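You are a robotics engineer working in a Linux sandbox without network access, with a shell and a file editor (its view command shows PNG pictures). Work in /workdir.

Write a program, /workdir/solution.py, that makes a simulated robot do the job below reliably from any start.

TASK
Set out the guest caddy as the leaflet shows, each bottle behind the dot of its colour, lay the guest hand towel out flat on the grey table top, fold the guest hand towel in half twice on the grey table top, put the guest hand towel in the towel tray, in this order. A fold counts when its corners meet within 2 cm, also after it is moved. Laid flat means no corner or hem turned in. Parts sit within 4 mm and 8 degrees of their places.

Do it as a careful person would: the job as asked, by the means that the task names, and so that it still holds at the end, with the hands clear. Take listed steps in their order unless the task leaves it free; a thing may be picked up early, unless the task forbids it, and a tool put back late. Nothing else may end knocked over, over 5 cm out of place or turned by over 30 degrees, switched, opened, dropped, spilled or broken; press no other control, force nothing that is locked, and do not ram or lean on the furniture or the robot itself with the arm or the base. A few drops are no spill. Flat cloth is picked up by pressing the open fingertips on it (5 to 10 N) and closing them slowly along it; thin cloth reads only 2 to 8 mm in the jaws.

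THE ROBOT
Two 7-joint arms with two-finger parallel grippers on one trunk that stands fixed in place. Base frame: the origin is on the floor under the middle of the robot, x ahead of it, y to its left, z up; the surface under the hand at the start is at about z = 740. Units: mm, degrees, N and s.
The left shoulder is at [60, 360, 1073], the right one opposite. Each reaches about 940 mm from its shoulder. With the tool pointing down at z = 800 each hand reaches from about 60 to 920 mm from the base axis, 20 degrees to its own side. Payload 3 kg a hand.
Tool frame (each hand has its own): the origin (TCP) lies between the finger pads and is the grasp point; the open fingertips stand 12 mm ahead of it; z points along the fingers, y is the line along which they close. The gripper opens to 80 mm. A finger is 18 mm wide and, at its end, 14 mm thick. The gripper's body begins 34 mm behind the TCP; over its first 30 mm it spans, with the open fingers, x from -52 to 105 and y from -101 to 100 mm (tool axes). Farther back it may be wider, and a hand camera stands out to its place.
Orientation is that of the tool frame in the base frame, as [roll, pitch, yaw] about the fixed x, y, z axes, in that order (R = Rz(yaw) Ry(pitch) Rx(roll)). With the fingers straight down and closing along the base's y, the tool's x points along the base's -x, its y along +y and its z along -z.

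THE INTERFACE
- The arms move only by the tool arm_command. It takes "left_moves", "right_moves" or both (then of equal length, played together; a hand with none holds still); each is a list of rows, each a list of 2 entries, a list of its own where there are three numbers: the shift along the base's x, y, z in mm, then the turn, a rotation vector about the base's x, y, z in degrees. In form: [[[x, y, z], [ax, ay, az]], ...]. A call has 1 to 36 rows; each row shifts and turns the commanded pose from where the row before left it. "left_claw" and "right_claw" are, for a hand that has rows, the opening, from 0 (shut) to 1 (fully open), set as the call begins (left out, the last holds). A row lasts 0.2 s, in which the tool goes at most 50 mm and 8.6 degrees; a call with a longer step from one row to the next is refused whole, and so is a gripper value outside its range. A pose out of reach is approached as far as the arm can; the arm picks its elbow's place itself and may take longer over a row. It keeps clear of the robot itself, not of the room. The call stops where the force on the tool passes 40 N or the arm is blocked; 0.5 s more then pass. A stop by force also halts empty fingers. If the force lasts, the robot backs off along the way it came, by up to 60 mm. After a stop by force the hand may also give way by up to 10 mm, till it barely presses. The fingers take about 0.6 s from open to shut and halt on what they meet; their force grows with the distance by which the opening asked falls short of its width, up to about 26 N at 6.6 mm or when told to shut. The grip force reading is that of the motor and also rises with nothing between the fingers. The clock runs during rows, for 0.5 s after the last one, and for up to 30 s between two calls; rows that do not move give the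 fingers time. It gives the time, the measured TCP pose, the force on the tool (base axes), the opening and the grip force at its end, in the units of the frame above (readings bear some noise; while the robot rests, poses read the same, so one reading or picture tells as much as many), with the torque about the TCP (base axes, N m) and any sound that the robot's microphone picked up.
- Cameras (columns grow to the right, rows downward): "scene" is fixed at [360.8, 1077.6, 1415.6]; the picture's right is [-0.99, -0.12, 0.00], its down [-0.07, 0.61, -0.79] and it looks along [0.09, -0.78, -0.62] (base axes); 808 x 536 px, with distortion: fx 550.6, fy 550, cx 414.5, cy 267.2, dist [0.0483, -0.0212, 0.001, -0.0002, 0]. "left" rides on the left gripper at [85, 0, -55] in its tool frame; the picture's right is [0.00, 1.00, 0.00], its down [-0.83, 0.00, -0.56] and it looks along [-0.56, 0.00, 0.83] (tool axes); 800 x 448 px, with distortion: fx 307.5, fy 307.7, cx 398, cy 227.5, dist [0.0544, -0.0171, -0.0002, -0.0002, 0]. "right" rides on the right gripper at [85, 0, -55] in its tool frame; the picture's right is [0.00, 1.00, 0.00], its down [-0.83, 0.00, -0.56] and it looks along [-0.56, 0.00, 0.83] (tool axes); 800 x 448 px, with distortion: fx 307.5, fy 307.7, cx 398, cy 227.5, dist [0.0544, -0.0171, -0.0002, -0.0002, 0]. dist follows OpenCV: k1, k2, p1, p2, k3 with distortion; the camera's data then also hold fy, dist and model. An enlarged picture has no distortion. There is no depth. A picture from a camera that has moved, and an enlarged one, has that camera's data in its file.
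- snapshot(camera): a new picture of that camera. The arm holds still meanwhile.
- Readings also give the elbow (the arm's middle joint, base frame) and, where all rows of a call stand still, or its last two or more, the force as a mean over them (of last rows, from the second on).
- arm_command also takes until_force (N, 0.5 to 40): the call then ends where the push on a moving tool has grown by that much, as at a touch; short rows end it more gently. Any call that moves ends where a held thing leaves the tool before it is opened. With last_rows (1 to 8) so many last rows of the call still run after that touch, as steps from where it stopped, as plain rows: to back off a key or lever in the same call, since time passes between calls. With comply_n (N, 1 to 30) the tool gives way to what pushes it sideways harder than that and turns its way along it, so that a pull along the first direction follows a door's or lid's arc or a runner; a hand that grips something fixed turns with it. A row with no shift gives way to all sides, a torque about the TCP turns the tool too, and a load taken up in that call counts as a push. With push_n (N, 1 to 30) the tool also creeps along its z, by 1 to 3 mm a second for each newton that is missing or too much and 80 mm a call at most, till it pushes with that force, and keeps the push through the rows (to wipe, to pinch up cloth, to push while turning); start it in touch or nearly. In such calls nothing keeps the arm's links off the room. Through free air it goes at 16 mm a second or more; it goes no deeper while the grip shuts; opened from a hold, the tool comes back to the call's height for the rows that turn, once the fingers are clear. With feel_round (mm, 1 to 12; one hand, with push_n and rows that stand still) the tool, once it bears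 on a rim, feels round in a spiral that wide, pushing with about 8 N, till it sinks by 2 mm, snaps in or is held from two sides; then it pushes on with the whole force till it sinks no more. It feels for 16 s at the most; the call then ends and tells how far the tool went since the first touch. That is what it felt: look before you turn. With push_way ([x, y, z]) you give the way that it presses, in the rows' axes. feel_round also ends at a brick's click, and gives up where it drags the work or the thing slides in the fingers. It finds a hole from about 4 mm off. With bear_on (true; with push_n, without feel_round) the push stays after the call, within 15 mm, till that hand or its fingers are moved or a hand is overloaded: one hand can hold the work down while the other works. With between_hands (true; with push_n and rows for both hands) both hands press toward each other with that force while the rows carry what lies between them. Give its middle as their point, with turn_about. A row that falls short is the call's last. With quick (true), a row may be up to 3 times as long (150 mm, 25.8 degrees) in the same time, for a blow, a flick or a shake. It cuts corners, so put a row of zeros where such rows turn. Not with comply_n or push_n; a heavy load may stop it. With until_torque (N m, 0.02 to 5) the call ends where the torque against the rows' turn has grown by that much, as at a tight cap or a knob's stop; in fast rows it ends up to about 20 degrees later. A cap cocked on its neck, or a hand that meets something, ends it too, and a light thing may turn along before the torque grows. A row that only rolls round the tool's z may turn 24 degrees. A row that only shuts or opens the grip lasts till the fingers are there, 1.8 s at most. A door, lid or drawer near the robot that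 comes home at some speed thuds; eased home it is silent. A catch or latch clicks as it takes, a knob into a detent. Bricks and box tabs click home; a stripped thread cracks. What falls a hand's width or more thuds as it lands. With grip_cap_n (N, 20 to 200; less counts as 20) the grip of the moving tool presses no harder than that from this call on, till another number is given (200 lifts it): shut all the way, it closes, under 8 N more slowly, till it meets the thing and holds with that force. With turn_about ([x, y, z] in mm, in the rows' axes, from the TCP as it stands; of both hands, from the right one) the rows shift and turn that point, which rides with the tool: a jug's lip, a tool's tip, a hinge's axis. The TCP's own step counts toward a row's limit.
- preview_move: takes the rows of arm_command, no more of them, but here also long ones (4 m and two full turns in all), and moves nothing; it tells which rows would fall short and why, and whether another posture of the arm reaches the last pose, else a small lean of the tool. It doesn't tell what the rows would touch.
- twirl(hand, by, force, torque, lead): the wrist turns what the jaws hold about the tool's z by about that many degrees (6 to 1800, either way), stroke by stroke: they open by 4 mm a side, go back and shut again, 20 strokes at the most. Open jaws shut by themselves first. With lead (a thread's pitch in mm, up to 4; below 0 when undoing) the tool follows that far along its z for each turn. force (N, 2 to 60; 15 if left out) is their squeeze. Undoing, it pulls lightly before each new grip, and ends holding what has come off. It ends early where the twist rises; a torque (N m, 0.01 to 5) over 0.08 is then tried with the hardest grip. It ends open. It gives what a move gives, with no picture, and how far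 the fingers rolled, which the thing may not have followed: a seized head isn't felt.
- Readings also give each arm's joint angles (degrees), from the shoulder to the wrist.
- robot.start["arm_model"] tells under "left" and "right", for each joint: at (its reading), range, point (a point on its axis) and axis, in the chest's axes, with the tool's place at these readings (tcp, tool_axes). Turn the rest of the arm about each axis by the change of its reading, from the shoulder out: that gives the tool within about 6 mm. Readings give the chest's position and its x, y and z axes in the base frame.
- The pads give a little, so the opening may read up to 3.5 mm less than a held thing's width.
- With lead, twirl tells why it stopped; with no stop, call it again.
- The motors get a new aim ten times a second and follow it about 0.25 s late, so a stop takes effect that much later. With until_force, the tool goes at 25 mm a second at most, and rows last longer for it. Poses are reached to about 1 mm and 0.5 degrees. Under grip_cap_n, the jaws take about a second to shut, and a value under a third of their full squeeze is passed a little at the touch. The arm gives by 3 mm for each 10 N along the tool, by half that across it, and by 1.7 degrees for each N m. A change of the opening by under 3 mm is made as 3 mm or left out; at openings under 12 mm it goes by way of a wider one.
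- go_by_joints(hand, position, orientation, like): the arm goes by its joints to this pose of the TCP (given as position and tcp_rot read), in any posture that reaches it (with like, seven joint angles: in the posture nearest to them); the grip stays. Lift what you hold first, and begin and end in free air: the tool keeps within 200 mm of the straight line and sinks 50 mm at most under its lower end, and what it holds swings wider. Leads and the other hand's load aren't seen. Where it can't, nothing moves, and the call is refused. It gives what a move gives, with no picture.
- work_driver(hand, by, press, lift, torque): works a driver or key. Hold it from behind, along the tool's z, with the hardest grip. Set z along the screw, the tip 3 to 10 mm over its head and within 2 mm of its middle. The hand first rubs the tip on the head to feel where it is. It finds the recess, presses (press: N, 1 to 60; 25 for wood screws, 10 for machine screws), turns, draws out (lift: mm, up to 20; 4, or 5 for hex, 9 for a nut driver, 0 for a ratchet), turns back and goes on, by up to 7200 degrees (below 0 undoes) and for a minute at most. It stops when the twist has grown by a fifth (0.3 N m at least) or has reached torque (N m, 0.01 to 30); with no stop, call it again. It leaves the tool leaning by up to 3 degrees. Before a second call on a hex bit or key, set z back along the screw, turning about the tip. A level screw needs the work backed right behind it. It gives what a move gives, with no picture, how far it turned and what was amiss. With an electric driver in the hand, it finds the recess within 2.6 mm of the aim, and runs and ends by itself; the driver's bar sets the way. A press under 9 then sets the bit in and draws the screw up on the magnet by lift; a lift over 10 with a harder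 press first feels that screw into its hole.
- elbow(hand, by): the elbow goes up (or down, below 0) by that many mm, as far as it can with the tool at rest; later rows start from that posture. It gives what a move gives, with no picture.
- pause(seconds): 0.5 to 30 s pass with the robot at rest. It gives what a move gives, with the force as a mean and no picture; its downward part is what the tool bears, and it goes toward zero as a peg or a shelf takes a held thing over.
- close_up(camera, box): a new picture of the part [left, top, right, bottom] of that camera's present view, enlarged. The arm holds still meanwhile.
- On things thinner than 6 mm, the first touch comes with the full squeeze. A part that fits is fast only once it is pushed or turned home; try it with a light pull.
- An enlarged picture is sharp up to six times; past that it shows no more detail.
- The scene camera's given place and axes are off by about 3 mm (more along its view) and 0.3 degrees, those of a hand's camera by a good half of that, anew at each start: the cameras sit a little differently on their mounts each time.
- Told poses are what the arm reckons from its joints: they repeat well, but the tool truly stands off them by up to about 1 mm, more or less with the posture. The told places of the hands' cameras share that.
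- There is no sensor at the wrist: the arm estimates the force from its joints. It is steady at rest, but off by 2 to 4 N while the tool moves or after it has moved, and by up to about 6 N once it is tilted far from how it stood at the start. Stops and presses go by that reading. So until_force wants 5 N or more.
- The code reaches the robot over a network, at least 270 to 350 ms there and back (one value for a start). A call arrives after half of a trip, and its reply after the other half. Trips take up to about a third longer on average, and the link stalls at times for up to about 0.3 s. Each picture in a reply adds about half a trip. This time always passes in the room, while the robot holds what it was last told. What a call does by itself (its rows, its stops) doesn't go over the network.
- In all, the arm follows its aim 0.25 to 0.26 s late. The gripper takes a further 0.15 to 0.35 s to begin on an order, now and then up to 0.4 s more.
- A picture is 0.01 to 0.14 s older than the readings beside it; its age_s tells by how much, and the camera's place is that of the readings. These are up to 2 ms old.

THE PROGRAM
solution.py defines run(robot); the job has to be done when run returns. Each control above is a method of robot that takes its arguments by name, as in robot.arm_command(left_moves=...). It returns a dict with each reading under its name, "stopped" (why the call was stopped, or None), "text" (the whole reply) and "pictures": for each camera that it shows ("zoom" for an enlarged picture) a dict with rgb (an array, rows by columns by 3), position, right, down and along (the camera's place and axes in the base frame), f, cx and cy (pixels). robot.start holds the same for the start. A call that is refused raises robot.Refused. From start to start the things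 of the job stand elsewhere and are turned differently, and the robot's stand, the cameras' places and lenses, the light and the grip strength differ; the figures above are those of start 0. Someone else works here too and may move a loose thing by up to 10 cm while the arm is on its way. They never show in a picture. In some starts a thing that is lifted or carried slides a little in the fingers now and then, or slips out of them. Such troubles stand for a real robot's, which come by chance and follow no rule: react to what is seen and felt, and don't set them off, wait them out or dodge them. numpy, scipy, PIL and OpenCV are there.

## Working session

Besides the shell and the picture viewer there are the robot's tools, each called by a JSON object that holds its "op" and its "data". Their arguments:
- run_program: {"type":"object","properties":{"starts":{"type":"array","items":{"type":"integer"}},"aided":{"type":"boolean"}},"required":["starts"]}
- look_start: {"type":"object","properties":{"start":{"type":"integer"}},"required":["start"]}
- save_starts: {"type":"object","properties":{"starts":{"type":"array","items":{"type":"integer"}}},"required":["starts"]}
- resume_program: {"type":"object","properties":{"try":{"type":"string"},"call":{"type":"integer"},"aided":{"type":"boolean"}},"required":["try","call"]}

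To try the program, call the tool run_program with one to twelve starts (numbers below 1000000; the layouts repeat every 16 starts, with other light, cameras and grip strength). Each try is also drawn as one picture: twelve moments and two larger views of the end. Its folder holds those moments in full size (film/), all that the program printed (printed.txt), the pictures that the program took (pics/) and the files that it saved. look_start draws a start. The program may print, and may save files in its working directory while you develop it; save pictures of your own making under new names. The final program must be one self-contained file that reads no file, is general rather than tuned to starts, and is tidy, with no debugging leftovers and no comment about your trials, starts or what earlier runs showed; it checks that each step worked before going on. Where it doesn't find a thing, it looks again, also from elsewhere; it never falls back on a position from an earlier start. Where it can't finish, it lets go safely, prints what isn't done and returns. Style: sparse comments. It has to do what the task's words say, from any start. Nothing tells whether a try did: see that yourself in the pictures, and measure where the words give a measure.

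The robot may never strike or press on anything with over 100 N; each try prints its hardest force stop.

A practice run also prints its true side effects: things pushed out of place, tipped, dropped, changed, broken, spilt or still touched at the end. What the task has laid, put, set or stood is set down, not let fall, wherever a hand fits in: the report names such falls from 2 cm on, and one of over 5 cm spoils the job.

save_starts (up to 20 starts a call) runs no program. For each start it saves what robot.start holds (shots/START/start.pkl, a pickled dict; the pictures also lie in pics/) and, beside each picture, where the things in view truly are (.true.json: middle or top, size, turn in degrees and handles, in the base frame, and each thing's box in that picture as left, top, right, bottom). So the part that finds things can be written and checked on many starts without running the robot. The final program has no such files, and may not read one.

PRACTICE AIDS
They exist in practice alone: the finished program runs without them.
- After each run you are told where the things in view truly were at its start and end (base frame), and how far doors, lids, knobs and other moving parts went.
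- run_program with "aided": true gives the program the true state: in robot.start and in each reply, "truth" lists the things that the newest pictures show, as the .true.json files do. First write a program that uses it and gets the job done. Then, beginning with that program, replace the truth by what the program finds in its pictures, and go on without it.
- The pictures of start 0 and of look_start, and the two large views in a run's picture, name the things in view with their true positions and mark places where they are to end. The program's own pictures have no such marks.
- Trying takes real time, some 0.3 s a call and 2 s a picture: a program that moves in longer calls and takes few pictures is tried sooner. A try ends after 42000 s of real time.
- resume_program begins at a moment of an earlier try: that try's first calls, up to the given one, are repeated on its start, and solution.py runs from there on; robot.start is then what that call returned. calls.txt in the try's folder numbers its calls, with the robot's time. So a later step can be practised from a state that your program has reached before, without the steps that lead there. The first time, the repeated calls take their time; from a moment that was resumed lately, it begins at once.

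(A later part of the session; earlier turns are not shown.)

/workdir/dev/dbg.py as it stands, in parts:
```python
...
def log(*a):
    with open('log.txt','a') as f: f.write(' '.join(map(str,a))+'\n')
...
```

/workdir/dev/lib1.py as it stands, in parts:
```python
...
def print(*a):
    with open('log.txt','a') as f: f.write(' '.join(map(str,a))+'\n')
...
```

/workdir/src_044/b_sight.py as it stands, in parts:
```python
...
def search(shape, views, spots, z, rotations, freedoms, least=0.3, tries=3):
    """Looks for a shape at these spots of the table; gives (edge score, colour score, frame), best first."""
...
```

```bash
cd /workdir; cat /tmp/s43.sh; for s in 256 258 259 260 261 262 264 265 267 269 270 271; do echo "== $s"; grep -E "ERR1|ERR2|TRAY|set_out|GIVEUP|CRASH|STOP|put_down|DONE" runs/044_start$s/log.txt | cut -c1-130; done
```

```text
for n in "$@"; do echo "== $n"; grep -vE "gauge|TRIM|shift|STOP.*force on the tool changed|drop lean|choose_site|PREVIEW|sight|INSP|lay s|would fall|hems|is_flat -> True|-> True *$|unfold ->" /workdir/runs/$n/log.txt | sed -E 's/ \[\(\[.*\)\]//; s/pinch -> //; s/, 7([0-9][0-9])\]/|\1]/g; s/, /,/g; s/ pitch.*//; s/\]\] [01]\.[0-9]+ [78].*/]]/; s/^[0-9]+ //; s/draw_taut [0-9.]+ ->/taut/; s/stopped in row [0-9]+//; s/; the commanded.*//; /look a0.2[456] \[2/d; /look a0.(49|5[012]) \[/s/ \[\[.*//; /look a(0.9[89]|1.0)/s/ \[\[.*//' | cut -c1-120 | tr '\n' ';' | sed 's/  */ /g; s/;\([0-9.]* \(ERR\|TRAY\|DONE\)\)/\n\1/g'; echo; done
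== 256
  STOP 48 89.8 stopped in row 9 (right hand): the force on the tool changed by as much as was asked; the commanded pose now lies o
  STOP 73 133.1 stopped in row 9 (right hand): the force on the tool changed by as much as was asked; the commanded pose now lies 
  STOP 98 173.2 stopped in row 9 (right hand): the force on the tool changed by as much as was asked; the commanded pose now lies 
  STOP 124 211.0 stopped in row 10 (right hand): the force on the tool changed by as much as was asked; the commanded pose now lie
  STOP 152 273.8 stopped in row 9 (right hand): the force on the tool changed by as much as was asked; the commanded pose now lies
  STOP 179 322.3 stopped in row 2 (right hand): the force on the tool changed by as much as was asked; the commanded pose now lies
209 374.6 set_out -> [] [0.67, 0.66, 0.66, 0.66, 0.78]  cpu21
  STOP 224 406.5 stopped in row 19 (left hand): the force on the tool changed by as much as was asked; the commanded pose now lies
  STOP 243 457.3 stopped in row 17 (left hand): the force on the tool changed by as much as was asked; the commanded pose now lies
  STOP 261 511.9 stopped in row 10 (right hand): the force on the tool changed by as much as was asked; the commanded pose now lie
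293 579.7 ERR1 1 [-6, 14, 5] [9, 18, 16]
343 690.0 ERR2 True 16.8 [[-7, 13, 7], [-3, 17, 15], [-7, 0, 20]] 17
383 770.0 TRAY True 15.9 [[-5, 18, 13], [6, 15, 19], [4, 2, 25]] 19
389 785.1 set_out -> []   
389 785.1 DONE {'caddy': [], 'towel': []}
== 258
  STOP 111 190.3 stopped in row 4 (right hand): the held thing left the tool; the commanded pose is now the measured one
  STOP 114 195.9 stopped in row 10 (right hand): the force on the tool changed by as much as was asked; the commanded pose now lie
  STOP 144 396.5 stopped in row 16 (right hand): the force on the tool passed its limit at 59 N (the readings are from after the s
  STOP 208 564.7 stopped in row 2 (right hand): the force on the tool changed by as much as was asked; the commanded pose now lies
251 693.0 set_out -> [beaker] [0.73, 0.72, 0.72, 0.72, 0.84]  cpu298
  STOP 259 752.1 stopped in row 20 (left hand): the force on the tool changed by as much as was asked; the commanded pose now lies
277 841.0 set_out -> [beaker] [0.69, 0.39, 0.24, 0.38, 0.26]  cpu82
  STOP 285 899.3 stopped in row 20 (left hand): the force on the tool changed by as much as was asked; the commanded pose now lies
303 994.8 set_out -> [beaker] [0.62, 0.4, 0.28, 0.39, 0.28]  cpu84
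  STOP 310 1038.6 stopped in row 20 (left hand): the force on the tool changed by as much as was asked; the commanded pose now lie
  STOP 333 1097.7 stopped in row 13 (right hand): the force on the tool changed by as much as was asked; the commanded pose now li
  STOP 356 1157.3 stopped in row 9 (right hand): the force on the tool changed by as much as was asked; the commanded pose now lie
387 1224.2 ERR1 0 [-4, 10, 7] [-33, 18, 5]
  STOP 401 1263.4 stopped in row 10 (left hand): the force on the tool changed by as much as was asked; the commanded pose now lie
  STOP 422 1322.6 stopped in row 12 (right hand): the force on the tool changed by as much as was asked; the commanded pose now li
  STOP 440 1373.6 stopped in row 9 (right hand): the force on the tool changed by as much as was asked; the commanded pose now lie
471 1438.5 ERR1 0 [-13, 15, 6] [6, 21, 3]
  STOP 485 1476.5 stopped in row 10 (right hand): the force on the tool changed by as much as was asked; the commanded pose now li
489 1492.4 GIVEUP time
506 1586.0 set_out -> [beaker] [0.6, 0.3, 0.3, 0.38, 0.3]  cpu85
506 1586.0 DONE {'caddy': ['beaker'], 'towel': ['its corners meeting within 2 cm']}
== 259
  STOP 50 86.8 stopped in row 9 (right hand): the force on the tool changed by as much as was asked; the commanded pose now lies o
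  STOP 100 174.8 stopped in row 9 (right hand): the force on the tool changed by as much as was asked; the commanded pose now lies
  STOP 157 280.4 stopped in row 9 (right hand): the force on the tool changed by as much as was asked; the commanded pose now lies
  STOP 158 281.9 stopped in row 2 (right hand): the force on the tool changed by as much as was asked; the commanded pose now lies
  STOP 240 416.9 stopped in row 2 (right hand): the force on the tool changed by as much as was asked; the commanded pose now lies
271 468.7 set_out -> [] [0.67, 0.64, 0.64, 0.64, 0.78]  cpu21
  STOP 287 513.2 stopped in row 19 (right hand): the force on the tool changed by as much as was asked; the commanded pose now lie
319 584.0 ERR1 0 [-7, 13, 7] [18, 21, 0]
  STOP 376 743.9 stopped in row 10 (right hand): the force on the tool changed by as much as was asked; the commanded pose now lie
410 820.5 ERR1 0 [-6, 15, 6] [17, 26, 6]
  STOP 439 901.9 stopped in row 10 (right hand): the force on the tool changed by as much as was asked; the commanded pose now lie
471 973.3 ERR1 0 [-13, 17, 6] [0, 26, 7]
  STOP 500 1051.6 stopped in row 12 (right hand): the force on the tool changed by as much as was asked; the commanded pose now li
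509 1078.9 ERR1 0 [-401, 31, 22] [-408, 45, 4]
511 1081.6 ERR1 0 [-401, 31, 22] [-408, 45, 4]
513 1084.3 ERR1 0 [-401, 31, 22] [-408, 45, 4]
515 1086.1 ERR1 0 [-401, 31, 22] [-408, 45, 4]
  STOP 532 1125.8 stopped in row 9 (right hand): the force on the tool changed by as much as was asked; the commanded pose now lie
563 1194.9 ERR1 0 [-2, 16, 4] [19, 20, 5]
  STOP 591 1274.9 stopped in row 9 (left hand): the force on the tool changed by as much as was asked; the commanded pose now lies
624 1347.5 ERR1 0 [-7, 25, 0] [34, 39, 0]
667 1467.6 GIVEUP time
673 1483.5 set_out -> []   
673 1483.5 DONE {'caddy': [], 'towel': ['its corners meeting within 2 cm']}
== 260
  STOP 58 93.1 stopped in row 9 (right hand): the force on the tool changed by as much as was asked; the commanded pose now lies o
  STOP 116 184.5 stopped in row 9 (right hand): the force on the tool changed by as much as was asked; the commanded pose now lies
230 350.6 set_out -> [soap dish soap] [0.69, 0.57, 0.53, 0.57, 0.84]  cpu17
  STOP 238 379.1 stopped in row 18 (left hand): the force on the tool changed by as much as was asked; the commanded pose now lies
  STOP 272 445.6 stopped in row 2 (right hand): the force on the tool changed by as much as was asked; the commanded pose now lies
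  STOP 301 492.4 stopped in row 5 (right hand): the force on the tool changed by as much as was asked; the commanded pose now lies
309 505.7 set_out -> [] [0.63, 0.65, 0.85, 0.59, 0.85]  cpu6
  STOP 324 540.8 stopped in row 12 (right hand): the force on the tool changed by as much as was asked; the commanded pose now lie
  STOP 343 593.0 stopped in row 10 (right hand): the force on the tool changed by as much as was asked; the commanded pose now lie
  STOP 368 661.2 stopped in row 8 (left hand): the force on the tool changed by as much as was asked; the commanded pose now lies 
  STOP 388 718.4 stopped in row 9 (right hand): the force on the tool changed by as much as was asked; the commanded pose now lies
  STOP 408 778.7 stopped in row 12 (left hand): the force on the tool changed by as much as was asked; the commanded pose now lies
440 845.6 ERR1 1 [-7, 16, 8] [14, 21, 7]
486 941.0 ERR2 True 14.3 [[-8, 16, 5], [-3, 19, 12], [-13, 9, 32]] 19
511 990.4 TRAY True 16.4 [[-4, 17, 9], [4, 18, 19], [1, 3, 34]] 18
517 1005.9 set_out -> []   
517 1005.9 DONE {'caddy': [], 'towel': []}
== 261
  STOP 70 118.8 stopped in row 9 (right hand): the held thing left the tool; the commanded pose is now the measured one
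  STOP 83 142.7 stopped in row 1 (right hand): the held thing left the tool; the commanded pose is now the measured one
  STOP 97 167.8 stopped in row 9 (right hand): the force on the tool changed by as much as was asked; the commanded pose now lies 
  STOP 122 208.8 stopped in row 9 (right hand): the force on the tool changed by as much as was asked; the commanded pose now lies
  STOP 182 324.2 stopped in row 2 (right hand): the force on the tool changed by as much as was asked; the commanded pose now lies
  STOP 208 364.1 stopped in row 5 (right hand): the force on the tool changed by as much as was asked; the commanded pose now lies
216 376.0 set_out -> [] [0.71, 0.65, 0.65, 0.65, 0.79]  cpu14
  STOP 225 409.5 stopped in row 20 (left hand): the force on the tool changed by as much as was asked; the commanded pose now lies
255 482.4 put_down -> False   
  STOP 311 547.1 stopped in row 19 (left hand): the force on the tool changed by as much as was asked; the commanded pose now lies
418 638.9 GIVEUP the towel is out of reach
  STOP 544 1161.7 stopped in row 3 (right hand): the held thing left the tool; the commanded pose is now the measured one
  STOP 546 1164.4 stopped in row 3 (right hand): the held thing left the tool; the commanded pose is now the measured one
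  STOP 571 1225.0 stopped in row 9 (right hand): the force on the tool changed by as much as was asked; the commanded pose now lie
  STOP 597 1282.7 stopped in row 4 (right hand): the force on the tool changed by as much as was asked; the commanded pose now lie
  STOP 602 1289.0 stopped in row 4 (right hand): the force on the tool changed by as much as was asked; the commanded pose now lie
  STOP 608 1296.9 stopped in row 5 (right hand): the force on the tool changed by as much as was asked; the commanded pose now lie
  STOP 611 1301.1 stopped in row 5 (right hand): the force on the tool changed by as much as was asked; the commanded pose now lie
  STOP 617 1309.0 stopped in row 5 (right hand): the force on the tool changed by as much as was asked; the commanded pose now lie
  STOP 623 1316.9 stopped in row 5 (right hand): the force on the tool changed by as much as was asked; the commanded pose now lie
  STOP 629 1324.7 stopped in row 4 (right hand): the force on the tool changed by as much as was asked; the commanded pose now lie
  STOP 635 1332.6 stopped in row 5 (right hand): the force on the tool changed by as much as was asked; the commanded pose now lie
  STOP 684 1456.5 stopped in row 3 (right hand): the held thing left the tool; the commanded pose is now the measured one
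  STOP 686 1458.8 stopped in row 3 (right hand): the held thing left the tool; the commanded pose is now the measured one
  STOP 708 1517.8 stopped in row 3 (right hand): the held thing left the tool; the commanded pose is now the measured one
  STOP 716 1529.8 stopped in row 9 (right hand): the force on the tool changed by as much as was asked; the commanded pose now lie
  STOP 726 1568.8 stopped in row 9 (right hand): the force on the tool passed its limit at 49 N (the readings are from after the s
  STOP 746 1597.0 stopped in row 10 (right hand): the force on the tool changed by as much as was asked; the commanded pose now li
770 1833.5 set_out -> [toothbrush] [0.65, 0.25, 0.2, 0.37, 0.28]  cpu1123
770 1833.5 DONE {'caddy': ['toothbrush'], 'towel': ['its corners meeting within 2 cm']}
== 262
  STOP 52 92.0 stopped in row 9 (right hand): the force on the tool changed by as much as was asked; the commanded pose now lies o
  STOP 74 131.4 stopped in row 9 (right hand): the force on the tool changed by as much as was asked; the commanded pose now lies 
  STOP 92 163.5 stopped in row 3 (right hand): the held thing left the tool; the commanded pose is now the measured one
  STOP 139 303.5 stopped in row 9 (right hand): the force on the tool changed by as much as was asked; the commanded pose now lies
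  STOP 166 357.4 stopped in row 2 (right hand): the force on the tool changed by as much as was asked; the commanded pose now lies
  STOP 192 400.6 stopped in row 5 (right hand): the force on the tool changed by as much as was asked; the commanded pose now lies
  STOP 199 410.2 stopped in row 5 (right hand): the force on the tool changed by as much as was asked; the commanded pose now lies
  STOP 205 418.4 stopped in row 4 (right hand): the force on the tool changed by as much as was asked; the commanded pose now lies
221 433.9 set_out -> [beaker] [0.73, 0.71, 0.71, 0.71, 0.84]  cpu63
  STOP 229 465.6 stopped in row 18 (left hand): the force on the tool changed by as much as was asked; the commanded pose now lies
244 488.9 set_out -> [beaker] [0.63, 0.63]  cpu4
  STOP 251 517.3 stopped in row 20 (left hand): the force on the tool changed by as much as was asked; the commanded pose now lies
266 546.5 set_out -> [beaker] [0.62, 0.61]  cpu4
  STOP 278 577.1 stopped in row 19 (left hand): the force on the tool changed by as much as was asked; the commanded pose now lies
  STOP 318 695.7 stopped in row 15 (left hand): the force on the tool changed by as much as was asked; the commanded pose now lies
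  STOP 330 736.3 stopped in row 30 (left hand): the arm was blocked (arm near the other arm); the commanded pose is now the measur
  STOP 348 779.0 stopped in row 10 (right hand): the force on the tool changed by as much as was asked; the commanded pose now lie
382 846.5 ERR1 0 [-10, 16, 13] [18, 20, 7]
  STOP 396 884.7 stopped in row 11 (right hand): the force on the tool changed by as much as was asked; the commanded pose now lie
433 958.1 ERR1 0 [-9, 13, 13] [-30, 21, 6]
  STOP 447 995.9 stopped in row 11 (right hand): the force on the tool changed by as much as was asked; the commanded pose now lie
478 1060.3 ERR1 0 [-5, 15, 14] [24, 21, 7]
  STOP 506 1134.0 stopped in row 9 (right hand): the force on the tool changed by as much as was asked; the commanded pose now lie
533 1204.5 put_down -> False   
  STOP 606 1413.8 stopped in row 19 (right hand): the force on the tool changed by as much as was asked; the commanded pose now li
  STOP 626 1469.3 stopped in row 13 (right hand): the force on the tool changed by as much as was asked; the commanded pose now li
630 1483.6 GIVEUP time
643 1502.7 set_out -> [beaker] [0.63, 0.62]  cpu4
643 1502.7 DONE {'caddy': ['beaker'], 'towel': ['its corners meeting within 2 cm']}
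== 264
  STOP 27 50.8 stopped in row 9 (right hand): the force on the tool changed by as much as was asked; the commanded pose now lies o
  STOP 107 180.1 stopped in row 9 (right hand): the force on the tool changed by as much as was asked; the commanded pose now lies
  STOP 137 239.8 stopped in row 4 (right hand): the force on the tool changed by as much as was asked; the commanded pose now lies
  STOP 144 248.5 stopped in row 4 (right hand): the force on the tool changed by as much as was asked; the commanded pose now lies
  STOP 150 256.5 stopped in row 4 (right hand): the force on the tool changed by as much as was asked; the commanded pose now lies
  STOP 156 264.6 stopped in row 4 (right hand): the force on the tool changed by as much as was asked; the commanded pose now lies
  STOP 160 271.6 stopped in row 9 (right hand): the force on the tool changed by as much as was asked; the commanded pose now lies
  STOP 187 319.3 stopped in row 2 (right hand): the force on the tool changed by as much as was asked; the commanded pose now lies
  STOP 213 358.6 stopped in row 5 (right hand): the force on the tool changed by as much as was asked; the commanded pose now lies
221 371.1 set_out -> [] [0.75, 0.69, 0.72, 0.72, 0.85]  cpu14
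  STOP 232 396.5 stopped in row 20 (left hand): the force on the tool changed by as much as was asked; the commanded pose now lies
  STOP 252 448.0 stopped in row 16 (right hand): the force on the tool changed by as much as was asked; the commanded pose now lie
  STOP 270 506.6 stopped in row 34 (right hand): the force on the tool changed by as much as was asked; the commanded pose now lie
  STOP 291 570.7 stopped in row 13 (right hand): the force on the tool changed by as much as was asked; the commanded pose now lie
  STOP 310 628.7 stopped in row 10 (right hand): the force on the tool changed by as much as was asked; the commanded pose now lie
341 693.8 ERR1 1 [-3, 14, 13] [3, 19, 18]
372 759.3 ERR2 True 15.9 [[-2, 14, 7], [-3, 14, 13], [-10, -3, 38]] 19
397 812.1 TRAY True 17.5 [[-12, 15, 13], [-3, 15, 17], [0, -5, 33]] 23
402 825.3 set_out -> []   
402 825.3 DONE {'caddy': [], 'towel': []}
== 265
  STOP 56 90.1 stopped in row 9 (right hand): the force on the tool changed by as much as was asked; the commanded pose now lies o
  STOP 110 174.7 stopped in row 9 (right hand): the force on the tool changed by as much as was asked; the commanded pose now lies
  STOP 143 238.6 stopped in row 5 (right hand): the force on the tool changed by as much as was asked; the commanded pose now lies
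  STOP 150 247.0 stopped in row 5 (right hand): the force on the tool changed by as much as was asked; the commanded pose now lies
  STOP 155 253.5 stopped in row 4 (right hand): the force on the tool changed by as much as was asked; the commanded pose now lies
  STOP 160 260.1 stopped in row 5 (right hand): the force on the tool changed by as much as was asked; the commanded pose now lies
  STOP 166 267.9 stopped in row 4 (right hand): the force on the tool changed by as much as was asked; the commanded pose now lies
  STOP 172 275.8 stopped in row 5 (right hand): the force on the tool changed by as much as was asked; the commanded pose now lies
  STOP 178 283.6 stopped in row 4 (right hand): the force on the tool changed by as much as was asked; the commanded pose now lies
  STOP 211 338.6 stopped in row 2 (right hand): the force on the tool changed by as much as was asked; the commanded pose now lies
  STOP 239 379.3 stopped in row 5 (right hand): the force on the tool changed by as much as was asked; the commanded pose now lies
247 391.5 set_out -> [] [0.69, 0.79, 0.79, 0.83, 0.3]  cpu12
  STOP 261 431.7 stopped in row 17 (right hand): the force on the tool changed by as much as was asked; the commanded pose now lie
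292 495.6 ERR1 1 [-2, 13, 5] [3, 21, 17]
321 557.9 ERR2 True 15.8 [[-1, 14, 7], [-2, 18, 16], [-7, 5, 31]] 18
346 609.5 TRAY True 14.9 [[-2, 11, 13], [-4, 14, 18], [-7, 1, 33]] 14
351 622.5 set_out -> []   
351 622.5 DONE {'caddy': [], 'towel': []}
== 267
  STOP 55 94.4 stopped in row 9 (right hand): the force on the tool changed by as much as was asked; the commanded pose now lies o
  STOP 81 138.8 stopped in row 9 (right hand): the force on the tool changed by as much as was asked; the commanded pose now lies 
  STOP 106 181.5 stopped in row 9 (right hand): the force on the tool changed by as much as was asked; the commanded pose now lies
  STOP 137 245.5 stopped in row 10 (right hand): the force on the tool changed by as much as was asked; the commanded pose now lie
  STOP 138 247.0 stopped in row 2 (right hand): the force on the tool changed by as much as was asked; the commanded pose now lies
  STOP 162 291.8 stopped in row 2 (right hand): the force on the tool changed by as much as was asked; the commanded pose now lies
198 353.1 set_out -> [] [0.72, 0.75, 0.73, 0.75, 0.73]  cpu15
  STOP 222 405.0 stopped in row 16 (right hand): the force on the tool changed by as much as was asked; the commanded pose now lie
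253 471.6 ERR1 0 [-6, 15, 7] [21, 19, 9]
  STOP 295 588.4 stopped in row 9 (right hand): the force on the tool changed by as much as was asked; the commanded pose now lies
328 656.3 ERR1 0 [-6, 9, 12] [17, 15, 3]
  STOP 342 695.8 stopped in row 9 (right hand): the force on the tool changed by as much as was asked; the commanded pose now lies
  STOP 360 750.4 stopped in row 7 (right hand): the force on the tool changed by as much as was asked; the commanded pose now lies
  STOP 379 804.5 stopped in row 8 (right hand): the force on the tool changed by as much as was asked; the commanded pose now lies
410 873.1 ERR1 0 [-4, 15, 13] [20, 24, 0]
  STOP 424 911.2 stopped in row 9 (left hand): the force on the tool changed by as much as was asked; the commanded pose now lies 
  STOP 442 962.8 stopped in row 9 (left hand): the force on the tool changed by as much as was asked; the commanded pose now lies 
476 1032.8 ERR1 1 [-9, 12, 4] [6, 14, 4]
505 1098.1 ERR2 True 17.9 [[-7, 12, 8], [-7, 18, 18], [-9, 1, 23]] 19
550 1208.1 TRAY True 18.3 [[-8, 16, 13], [-10, 19, 20], [-6, 1, 27]] 22
556 1223.5 set_out -> []   
556 1223.5 DONE {'caddy': [], 'towel': []}
== 269
  STOP 57 98.0 stopped in row 9 (right hand): the force on the tool changed by as much as was asked; the commanded pose now lies o
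  STOP 83 143.3 stopped in row 9 (right hand): the force on the tool changed by as much as was asked; the commanded pose now lies 
  STOP 111 187.9 stopped in row 9 (right hand): the force on the tool changed by as much as was asked; the commanded pose now lies
  STOP 150 240.2 stopped in row 10 (left hand): the force on the tool changed by as much as was asked; the commanded pose now lies
  STOP 178 311.9 stopped in row 9 (right hand): the force on the tool changed by as much as was asked; the commanded pose now lies
  STOP 205 359.7 stopped in row 2 (right hand): the force on the tool changed by as much as was asked; the commanded pose now lies
246 430.3 set_out -> [] [0.7, 0.74, 0.74, 0.74, 0.74]  cpu21
  STOP 257 456.7 stopped in row 19 (left hand): the force on the tool changed by as much as was asked; the commanded pose now lies
  STOP 280 513.2 stopped in row 18 (left hand): the force on the tool changed by as much as was asked; the commanded pose now lies
292 555.8 ERR1 0 [-412, 0, -1] [-413, 3, 5]
297 566.8 ERR1 0 [-412, 0, -1] [-413, 3, 5]
302 577.8 ERR1 0 [-412, 0, -1] [-413, 3, 5]
307 589.5 ERR1 0 [-412, 0, -1] [-413, 3, 5]
  STOP 328 637.5 stopped in row 10 (right hand): the force on the tool changed by as much as was asked; the commanded pose now lie
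  STOP 346 690.5 stopped in row 11 (left hand): the force on the tool changed by as much as was asked; the commanded pose now lies
377 753.5 ERR1 1 [-1, 12, 6] [2, 16, 17]
409 822.5 ERR2 True 16.8 [[0, 12, 8], [-4, 15, 17], [-8, 1, 29]] 16
433 873.7 TRAY True 17.3 [[10, 10, 14], [8, 12, 20], [6, -6, 28]] 18
439 888.2 set_out -> []   
439 888.2 DONE {'caddy': [], 'towel': []}
== 270
  STOP 29 51.5 stopped in row 9 (right hand): the force on the tool changed by as much as was asked; the commanded pose now lies o
  STOP 55 93.1 stopped in row 9 (right hand): the force on the tool changed by as much as was asked; the commanded pose now lies o
  STOP 82 138.5 stopped in row 9 (right hand): the force on the tool changed by as much as was asked; the commanded pose now lies 
  STOP 104 179.3 stopped in row 9 (right hand): the force on the tool changed by as much as was asked; the commanded pose now lies
  STOP 208 375.6 stopped in row 2 (right hand): the force on the tool changed by as much as was asked; the commanded pose now lies
241 431.3 set_out -> [] [0.73, 0.69, 0.69, 0.69, 0.69]  cpu37
  STOP 262 484.7 stopped in row 16 (left hand): the force on the tool changed by as much as was asked; the commanded pose now lies
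  STOP 281 538.6 stopped in row 9 (right hand): the force on the tool changed by as much as was asked; the commanded pose now lies
  STOP 299 589.8 stopped in row 9 (right hand): the force on the tool changed by as much as was asked; the commanded pose now lies
330 653.0 ERR1 0 [-9, 18, 7] [20, 25, 0]
  STOP 387 802.7 stopped in row 9 (left hand): the force on the tool changed by as much as was asked; the commanded pose now lies 
419 867.6 ERR1 0 [-10, 14, 13] [10, 21, 1]
  STOP 462 989.5 stopped in row 10 (left hand): the force on the tool changed by as much as was asked; the commanded pose now lies
  STOP 482 1045.0 stopped in row 9 (right hand): the force on the tool changed by as much as was asked; the commanded pose now lie
515 1115.2 ERR1 0 [-7, 12, 10] [19, 25, 7]
  STOP 557 1231.5 stopped in row 16 (left hand): the force on the tool changed by as much as was asked; the commanded pose now lie
590 1299.7 ERR1 0 [-8, 15, 12] [22, 21, 7]
  STOP 656 1469.5 stopped in row 20 (left hand): the force on the tool changed by as much as was asked; the commanded pose now lie
663 1493.1 GIVEUP time
673 1516.6 set_out -> []   
673 1516.6 DONE {'caddy': [], 'towel': ['its corners meeting within 2 cm']}
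== 271
  STOP 50 87.1 stopped in row 9 (right hand): the force on the tool changed by as much as was asked; the commanded pose now lies o
  STOP 104 174.1 stopped in row 9 (right hand): the force on the tool changed by as much as was asked; the commanded pose now lies
  STOP 179 328.4 stopped in row 2 (right hand): the force on the tool changed by as much as was asked; the commanded pose now lies
  STOP 180 331.3 stopped in row 10 (right hand): the force on the tool changed by as much as was asked; the commanded pose now lie
  STOP 240 435.5 stopped in row 2 (right hand): the force on the tool changed by as much as was asked; the commanded pose now lies
276 490.0 set_out -> [] [0.72, 0.67, 0.67, 0.67, 0.78]  cpu43
  STOP 293 542.2 stopped in row 17 (left hand): the force on the tool changed by as much as was asked; the commanded pose now lies
325 612.4 ERR1 0 [-4, 15, 6] [10, 19, 17]
  STOP 339 649.7 stopped in row 9 (left hand): the force on the tool changed by as much as was asked; the commanded pose now lies 
370 715.8 ERR1 0 [-5, 14, 6] [17, 24, 16]
  STOP 399 786.4 stopped in row 11 (left hand): the force on the tool changed by as much as was asked; the commanded pose now lies
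432 852.5 ERR1 1 [-7, 15, 9] [8, 20, 17]
477 949.5 ERR2 True 16.9 [[-5, 16, 9], [-2, 18, 14], [-11, 4, 33]] 18
518 1031.2 TRAY True 14.2 [[-18, 23, 12], [-4, 19, 16], [-5, 8, 22]] 30
524 1045.9 set_out -> []   
524 1045.9 DONE {'caddy': [], 'towel': []}
```

```bash
cd /workdir; cat dev/w0.py; grep -B12 "ERR1" runs/044_start270/log.txt | grep -v STOP | cut -c1-220 | head -60
```

```text
import random
rnd=random.SystemRandom()
def tw():
    t=SPY.truth.get('guest hand towel'); return np.array(t['own_corners'],float) if t else np.zeros((4,3))
def twlog(tag):
    t=SPY.truth.get('guest hand towel')
    log(SPY.n,SPY.t,tag,*((np.int32(t['own_corners']).tolist(),t['lies_open'],t['top_z']) if t else ()))
def jaw(A,h): return [np.int32(carry(np.linalg.inv(A.frame(h)),x).round()).tolist() for x in tw() if norm(x-A.frame(h)[:3,3])<55 and x[2]>765]
def who(c,C):
    d=norm(C[:,:2]-c.at,axis=1); return int(d.argmin()) if d.min()<14 else '-'
def heights(A,h,inw):
    F=A.frame(h); g=A.gap(h); t=carry(F,[(0,g/2+3,12),(0,-g/2-3,12)]); t=t[np.argsort(-t[:,:2]@inw)]; return (t[:,2]-740).round(1).tolist()
def I(x): return np.int32(np.round(x)).tolist()
NOTE={}
def trace_towel():
    trace(Towel,'choose_site',lambda s:f'{s.near} {s.far} {s.sideways} edge {s.bench.edge:.0f}')
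    trace(Towel,'pinch',lambda s,p,g:f'L{g.layers}/{g.taken} d{g.depth} gap{[NOTE.pop("gap"+h,None) for h in p]} {[NOTE.pop(h,None) for h in p]} pitch{[I(p[h][4:]@way(p[h][3])) for h in p]} at{[I(p[h][:2]) for h in p]}',False)
    trace(Towel,'pleat',lambda s,p:f'{[s.arms.gap(h) for h in p]} {[I(s.arms.pose(h)) for h in p]}',False)
    for n in ('put_down','drag','shake_out','judge','is_flat','unfold','transfer','draw_aside'): trace(Towel,n,args=False)
    trace(Towel,'draw_taut')
    fq=Towel.squeeze
    def squeeze(s,inward,pinch):
        for h in inward: NOTE[h]=heights(s.arms,h,inward[h]),I(s.arms.now[h+'_contact_force'][2])
        fq(s,inward,pinch)
        for h in inward: NOTE['gap'+h]=s.arms.gap(h)
    Towel.squeeze=squeeze
    f=Towel.sight
    def sight(s,c,o,l,w):
        r=f(s,c,o,l,w); C=tw()
        if w==25 or not r: log(SPY.n,' sight',w,r and [I(r[h]-c[h]) for h in r],'jaw',[jaw(s.arms,h) for h in HANDS],[s.arms.gap(h) for h in HANDS])
        return r
    Towel.sight=sight
    g=Towel.spread
    def spread(s,o):
        log('   hems',' '.join(f'{who(a,tw())}{who(b,tw())}:{d:.1f}' for d,a,b in o.hems()[:4])); return g(s,o)
    Towel.spread=spread
    fg=Towel.gauge
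    def gauge(s,hand,target,normals,layers):
        r=fg(s,hand,target,normals,layers); C=tw(); C=C[norm(C[:,:2]-target,axis=1)<70]; C=C[np.argsort(C[:,2])]
        log(SPY.n,' gauge',hand[0],layers,r and (I(r[0]),I(r[1])),'truth low..top',[I(normals@(c[:2]-target))+[int(c[2]-740)] for c in C]); return r
    Towel.gauge=gauge
def sides(o,a=0):
    q=o.quad(a); return q is not None and I(norm(q-np.roll(q,1,0),axis=1))
def loose(b):
    b.rest=[Block(t['centre'],t['foot_top_z'][1],vec(t['size'][:2])/2,t['yaw']) for n,t in SPY.truth.items() if n in NAMES.values() and 'brush' not in n or n=='toothbrush rest']
def flat(T,rounds=6):
    for k in range(rounds+1):
        o=T.look(); twlog(f'look a{o.area:.2f} {sides(o)}')
        if o.is_rectangle(*SHAPES[0]): return o
        if k<rounds: T.spread(o)
def spreadof(C): return I(max(norm(a-b) for a in C for b in C))
def trayerr(b):
    t=SPY.truth.get('towel tray')
    return t and b.tray is not None and (I(b.tray[:2,3]-t['centre'][:2]),I(wrap(heading(b.tray[:,0])-t['yaw']-90,0,180)))
   hems 10:3.4 --:5.6 -0:5.9 1-:6.3
297 584.0 pinch -> True  L1/1 d34 gap[4.8, 5.2] [([3.7, 1.5], 4), ([4.1, 1.5], 4)] pitch[0, 0] at[[552, 118], [552, 376]] 
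   lay sure
299 589.8 draw_taut 120.86 -> 130.53   
306 614.5 look a1.00 [416, 300, 412, 296] [[362, 379, 748], [344, 89, 751], [756, 71, 743], [771, 367, 749]] 1.0 751.0
306 614.5 is_flat -> True   
317 636.1 pinch -> True  L1/1 d34 gap[3.0, 4.1] [([3.5, 1.1], 5), ([3.9, 1.7], 4)] pitch[0, 0] at[[373, 364], [357, 102]] 
323  sight 25 [[0, -1], [0, 1]] jaw [[[20, 1, -3]], [[11, 0, -8]]] [3.0, 3.3]
329  gauge l 2 ([-9, 16], [-1, 16]) truth low..top [[-1, -3, 3], [-10, 15, 10]]
330  gauge r 2 ([19, -26], [7, -1]) truth low..top [[18, -29, 3], [-1, -4, 3]]
330 653.0 judge -> 29.56   
330 653.0 ERR1 0 [-9, 18, 7] [20, 25, 0]
--
   hems --:3.7 --:6.2 --:6.3 2-:7.2
385 796.7 pinch -> True  L2/1 d48 gap[5.2, 6.3] [([7.6, 10.2], 4), ([10.0, 12.6], -1)] pitch[0, 12] at[[496, 95], [515, 328]] 
   lay sure
387 802.7 draw_taut 107.55 -> 118.65   
395 828.5 look a1.01 [416, 298, 417, 298] [[379, 385, 743], [376, 92, 750], [791, 81, 743], [795, 375, 749]] 1.0 750.0
395 828.5 is_flat -> True   
406 851.1 pinch -> True  L1/1 d34 gap[6.7, 4.4] [([4.0, 1.6], 3), ([3.6, 1.1], 4)] pitch[0, 0] at[[392, 370], [389, 106]] 
412  sight 25 [[1, 0], [0, 1]] jaw [[[12, 0, 11]], [[11, 0, -8]]] [4.4, 3.3]
418  gauge l 2 ([-10, 13], [-1, 12]) truth low..top [[-3, -4, 5], [-13, 10, 18]]
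419  gauge r 2 ([13, -22], [11, -1]) truth low..top [[2, -4, 3], [12, -25, 4]]
419 867.6 judge -> 22.70   
419 867.6 ERR1 0 [-10, 14, 13] [10, 21, 1]
--
   hems 23:3.6 0-:4.8 30:5.2 -0:5.7
480 1039.0 pinch -> True  L1/1 d34 gap[3.7, 5.5] [([4.3, 2.2], 1), ([5.2, 2.8], 3)] pitch[6, 0] at[[364, 369], [380, 120]] 
   lay sure
482 1045.0 draw_taut 116.12 -> 125.53   
491 1074.4 look a1.00 [422, 296, 413, 296] [[368, 377, 743], [318, 92, 743], [727, 30, 762], [774, 318, 752]] 1.0 762.0
491 1074.4 is_flat -> True   
502 1098.6 pinch -> True  L1/1 d34 gap[6.3, 4.8] [([4.6, 2.2], 0), ([3.7, 1.4], 4)] pitch[6, 0] at[[379, 364], [334, 104]] 
508  sight 25 [[2, -1], [-1, 0]] jaw [[[12, -2, 10]], [[9, 1, 12]]] [4.8, 4.8]
514  gauge l 2 ([-11, 12], [-2, 11]) truth low..top [[-3, -2, 6], [-10, 10, 16]]
515  gauge r 2 ([17, -24], [7, -1]) truth low..top [[-1, -4, 3], [18, -29, 10]]
515 1115.2 judge -> 26.74   
515 1115.2 ERR1 0 [-7, 12, 10] [19, 25, 7]
--
   hems --:4.1 --:6.2 --:6.6 --:7.8
555 1224.5 pinch -> True  L2/1 d48 gap[5.2, 6.7] [([7.9, 12.2], 3), ([9.0, 13.0], -2)] pitch[0, 6] at[[518, 98], [510, 336]] 
   lay sure
557 1231.5 draw_taut 110.23 -> 134.14   
566 1259.0 look a1.00 [409, 298, 417, 293] [[382, 375, 744], [347, 85, 743], [750, 40, 747], [795, 330, 751]] 1.0 751.0
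566 1259.0 is_flat -> True   
577 1283.0 pinch -> True  L1/1 d34 gap[4.4, 4.8] [([4.1, 1.9], 1), ([3.8, 1.4], 4)] pitch[6, 0] at[[392, 359], [362, 99]] 
583  sight 25 [[1, -2], [-1, 0]] jaw [[[14, -1, 10]], [[12, 1, 11]]] [4.4, 4.8]
589  gauge l 2 ([-9, 13], [-1, 13]) truth low..top [[-2, -3, 5], [-11, 11, 17]]
590  gauge r 2 ([18, -20], [8, 0]) truth low..top [[-3, -3, 3], [18, -25, 10]]
590 1299.7 judge -> 24.54   
590 1299.7 ERR1 0 [-8, 15, 12] [22, 21, 7]
```

```bash
cd /workdir; cat > dev/reg44.py <<'E'
import re,glob,ast,sys
import numpy as np
rows=[]
for f in sorted(glob.glob('runs/04[0-9]_start*/log.txt')):
    side=None;P=J=None;look=None
    for l in open(f):
        if 'choose_site' in l:
            m=re.search(r'\] (-?1) edge',l); side=int(m.group(1)) if m else side
        if ' look a' in l:
            m=re.search(r'\[\[.*\]\]',l); look=np.array(ast.literal_eval(m.group(0))) if m else None
        if 'pinch -> True' in l and 'L1/1' in l:
            P=[ast.literal_eval(re.search(k+r'(\[.*?\]+)',l).group(1)) for k in ('gap','pitch','at')]+[int(re.search(r' d(\d+)',l).group(1))]; L=look
        if ' sight 25' in l:
            m=re.search(r'jaw (\[.*\]) (\[.*\])',l); J=ast.literal_eval(m.group(1)),ast.literal_eval(m.group(2))
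        if 'ERR1' in l:
            m=re.findall(r'\[[-\d, ]*\]',l); e=[ast.literal_eval(x) for x in m[:2]]
            if P and J and abs(e[0][0])<60 and len(e[0])==3:
                i=(0,1) if side>0 else (1,0)
                at=np.array(P[2]); ang=np.degrees(np.arctan2(at[0,0]-at[1,0],at[0,1]-at[1,1]))*side
                rows.append((f[5:17],side,[P[0][k] for k in i],[J[1][k] for k in i],[J[0][k][0] if J[0][k] else None for k in i],[P[1][k] for k in i],P[3],round(ang),e))
            P=J=None
if __name__=='__main__':
    for r in rows: print(*r)
E
python dev/reg44.py | sed 's/, /,/g; s/_start//' | tail -100
```

```text
Traceback (most recent call last):
  File "/workdir/dev/reg44.py", line 12, in <module>
    P=[ast.literal_eval(re.search(k+r'(\[.*?\]+)',l).group(1)) for k in ('gap','pitch','at')]+[int(re.search(r' d(\d+)',l).group(1))]; L=look
       ~~~~~~~~~~~~~~~~^^^^^^^^^^^^^^^^^^^^^^^^^^^^^^^^^^^^^^^
SyntaxError: '[' was never closed
```

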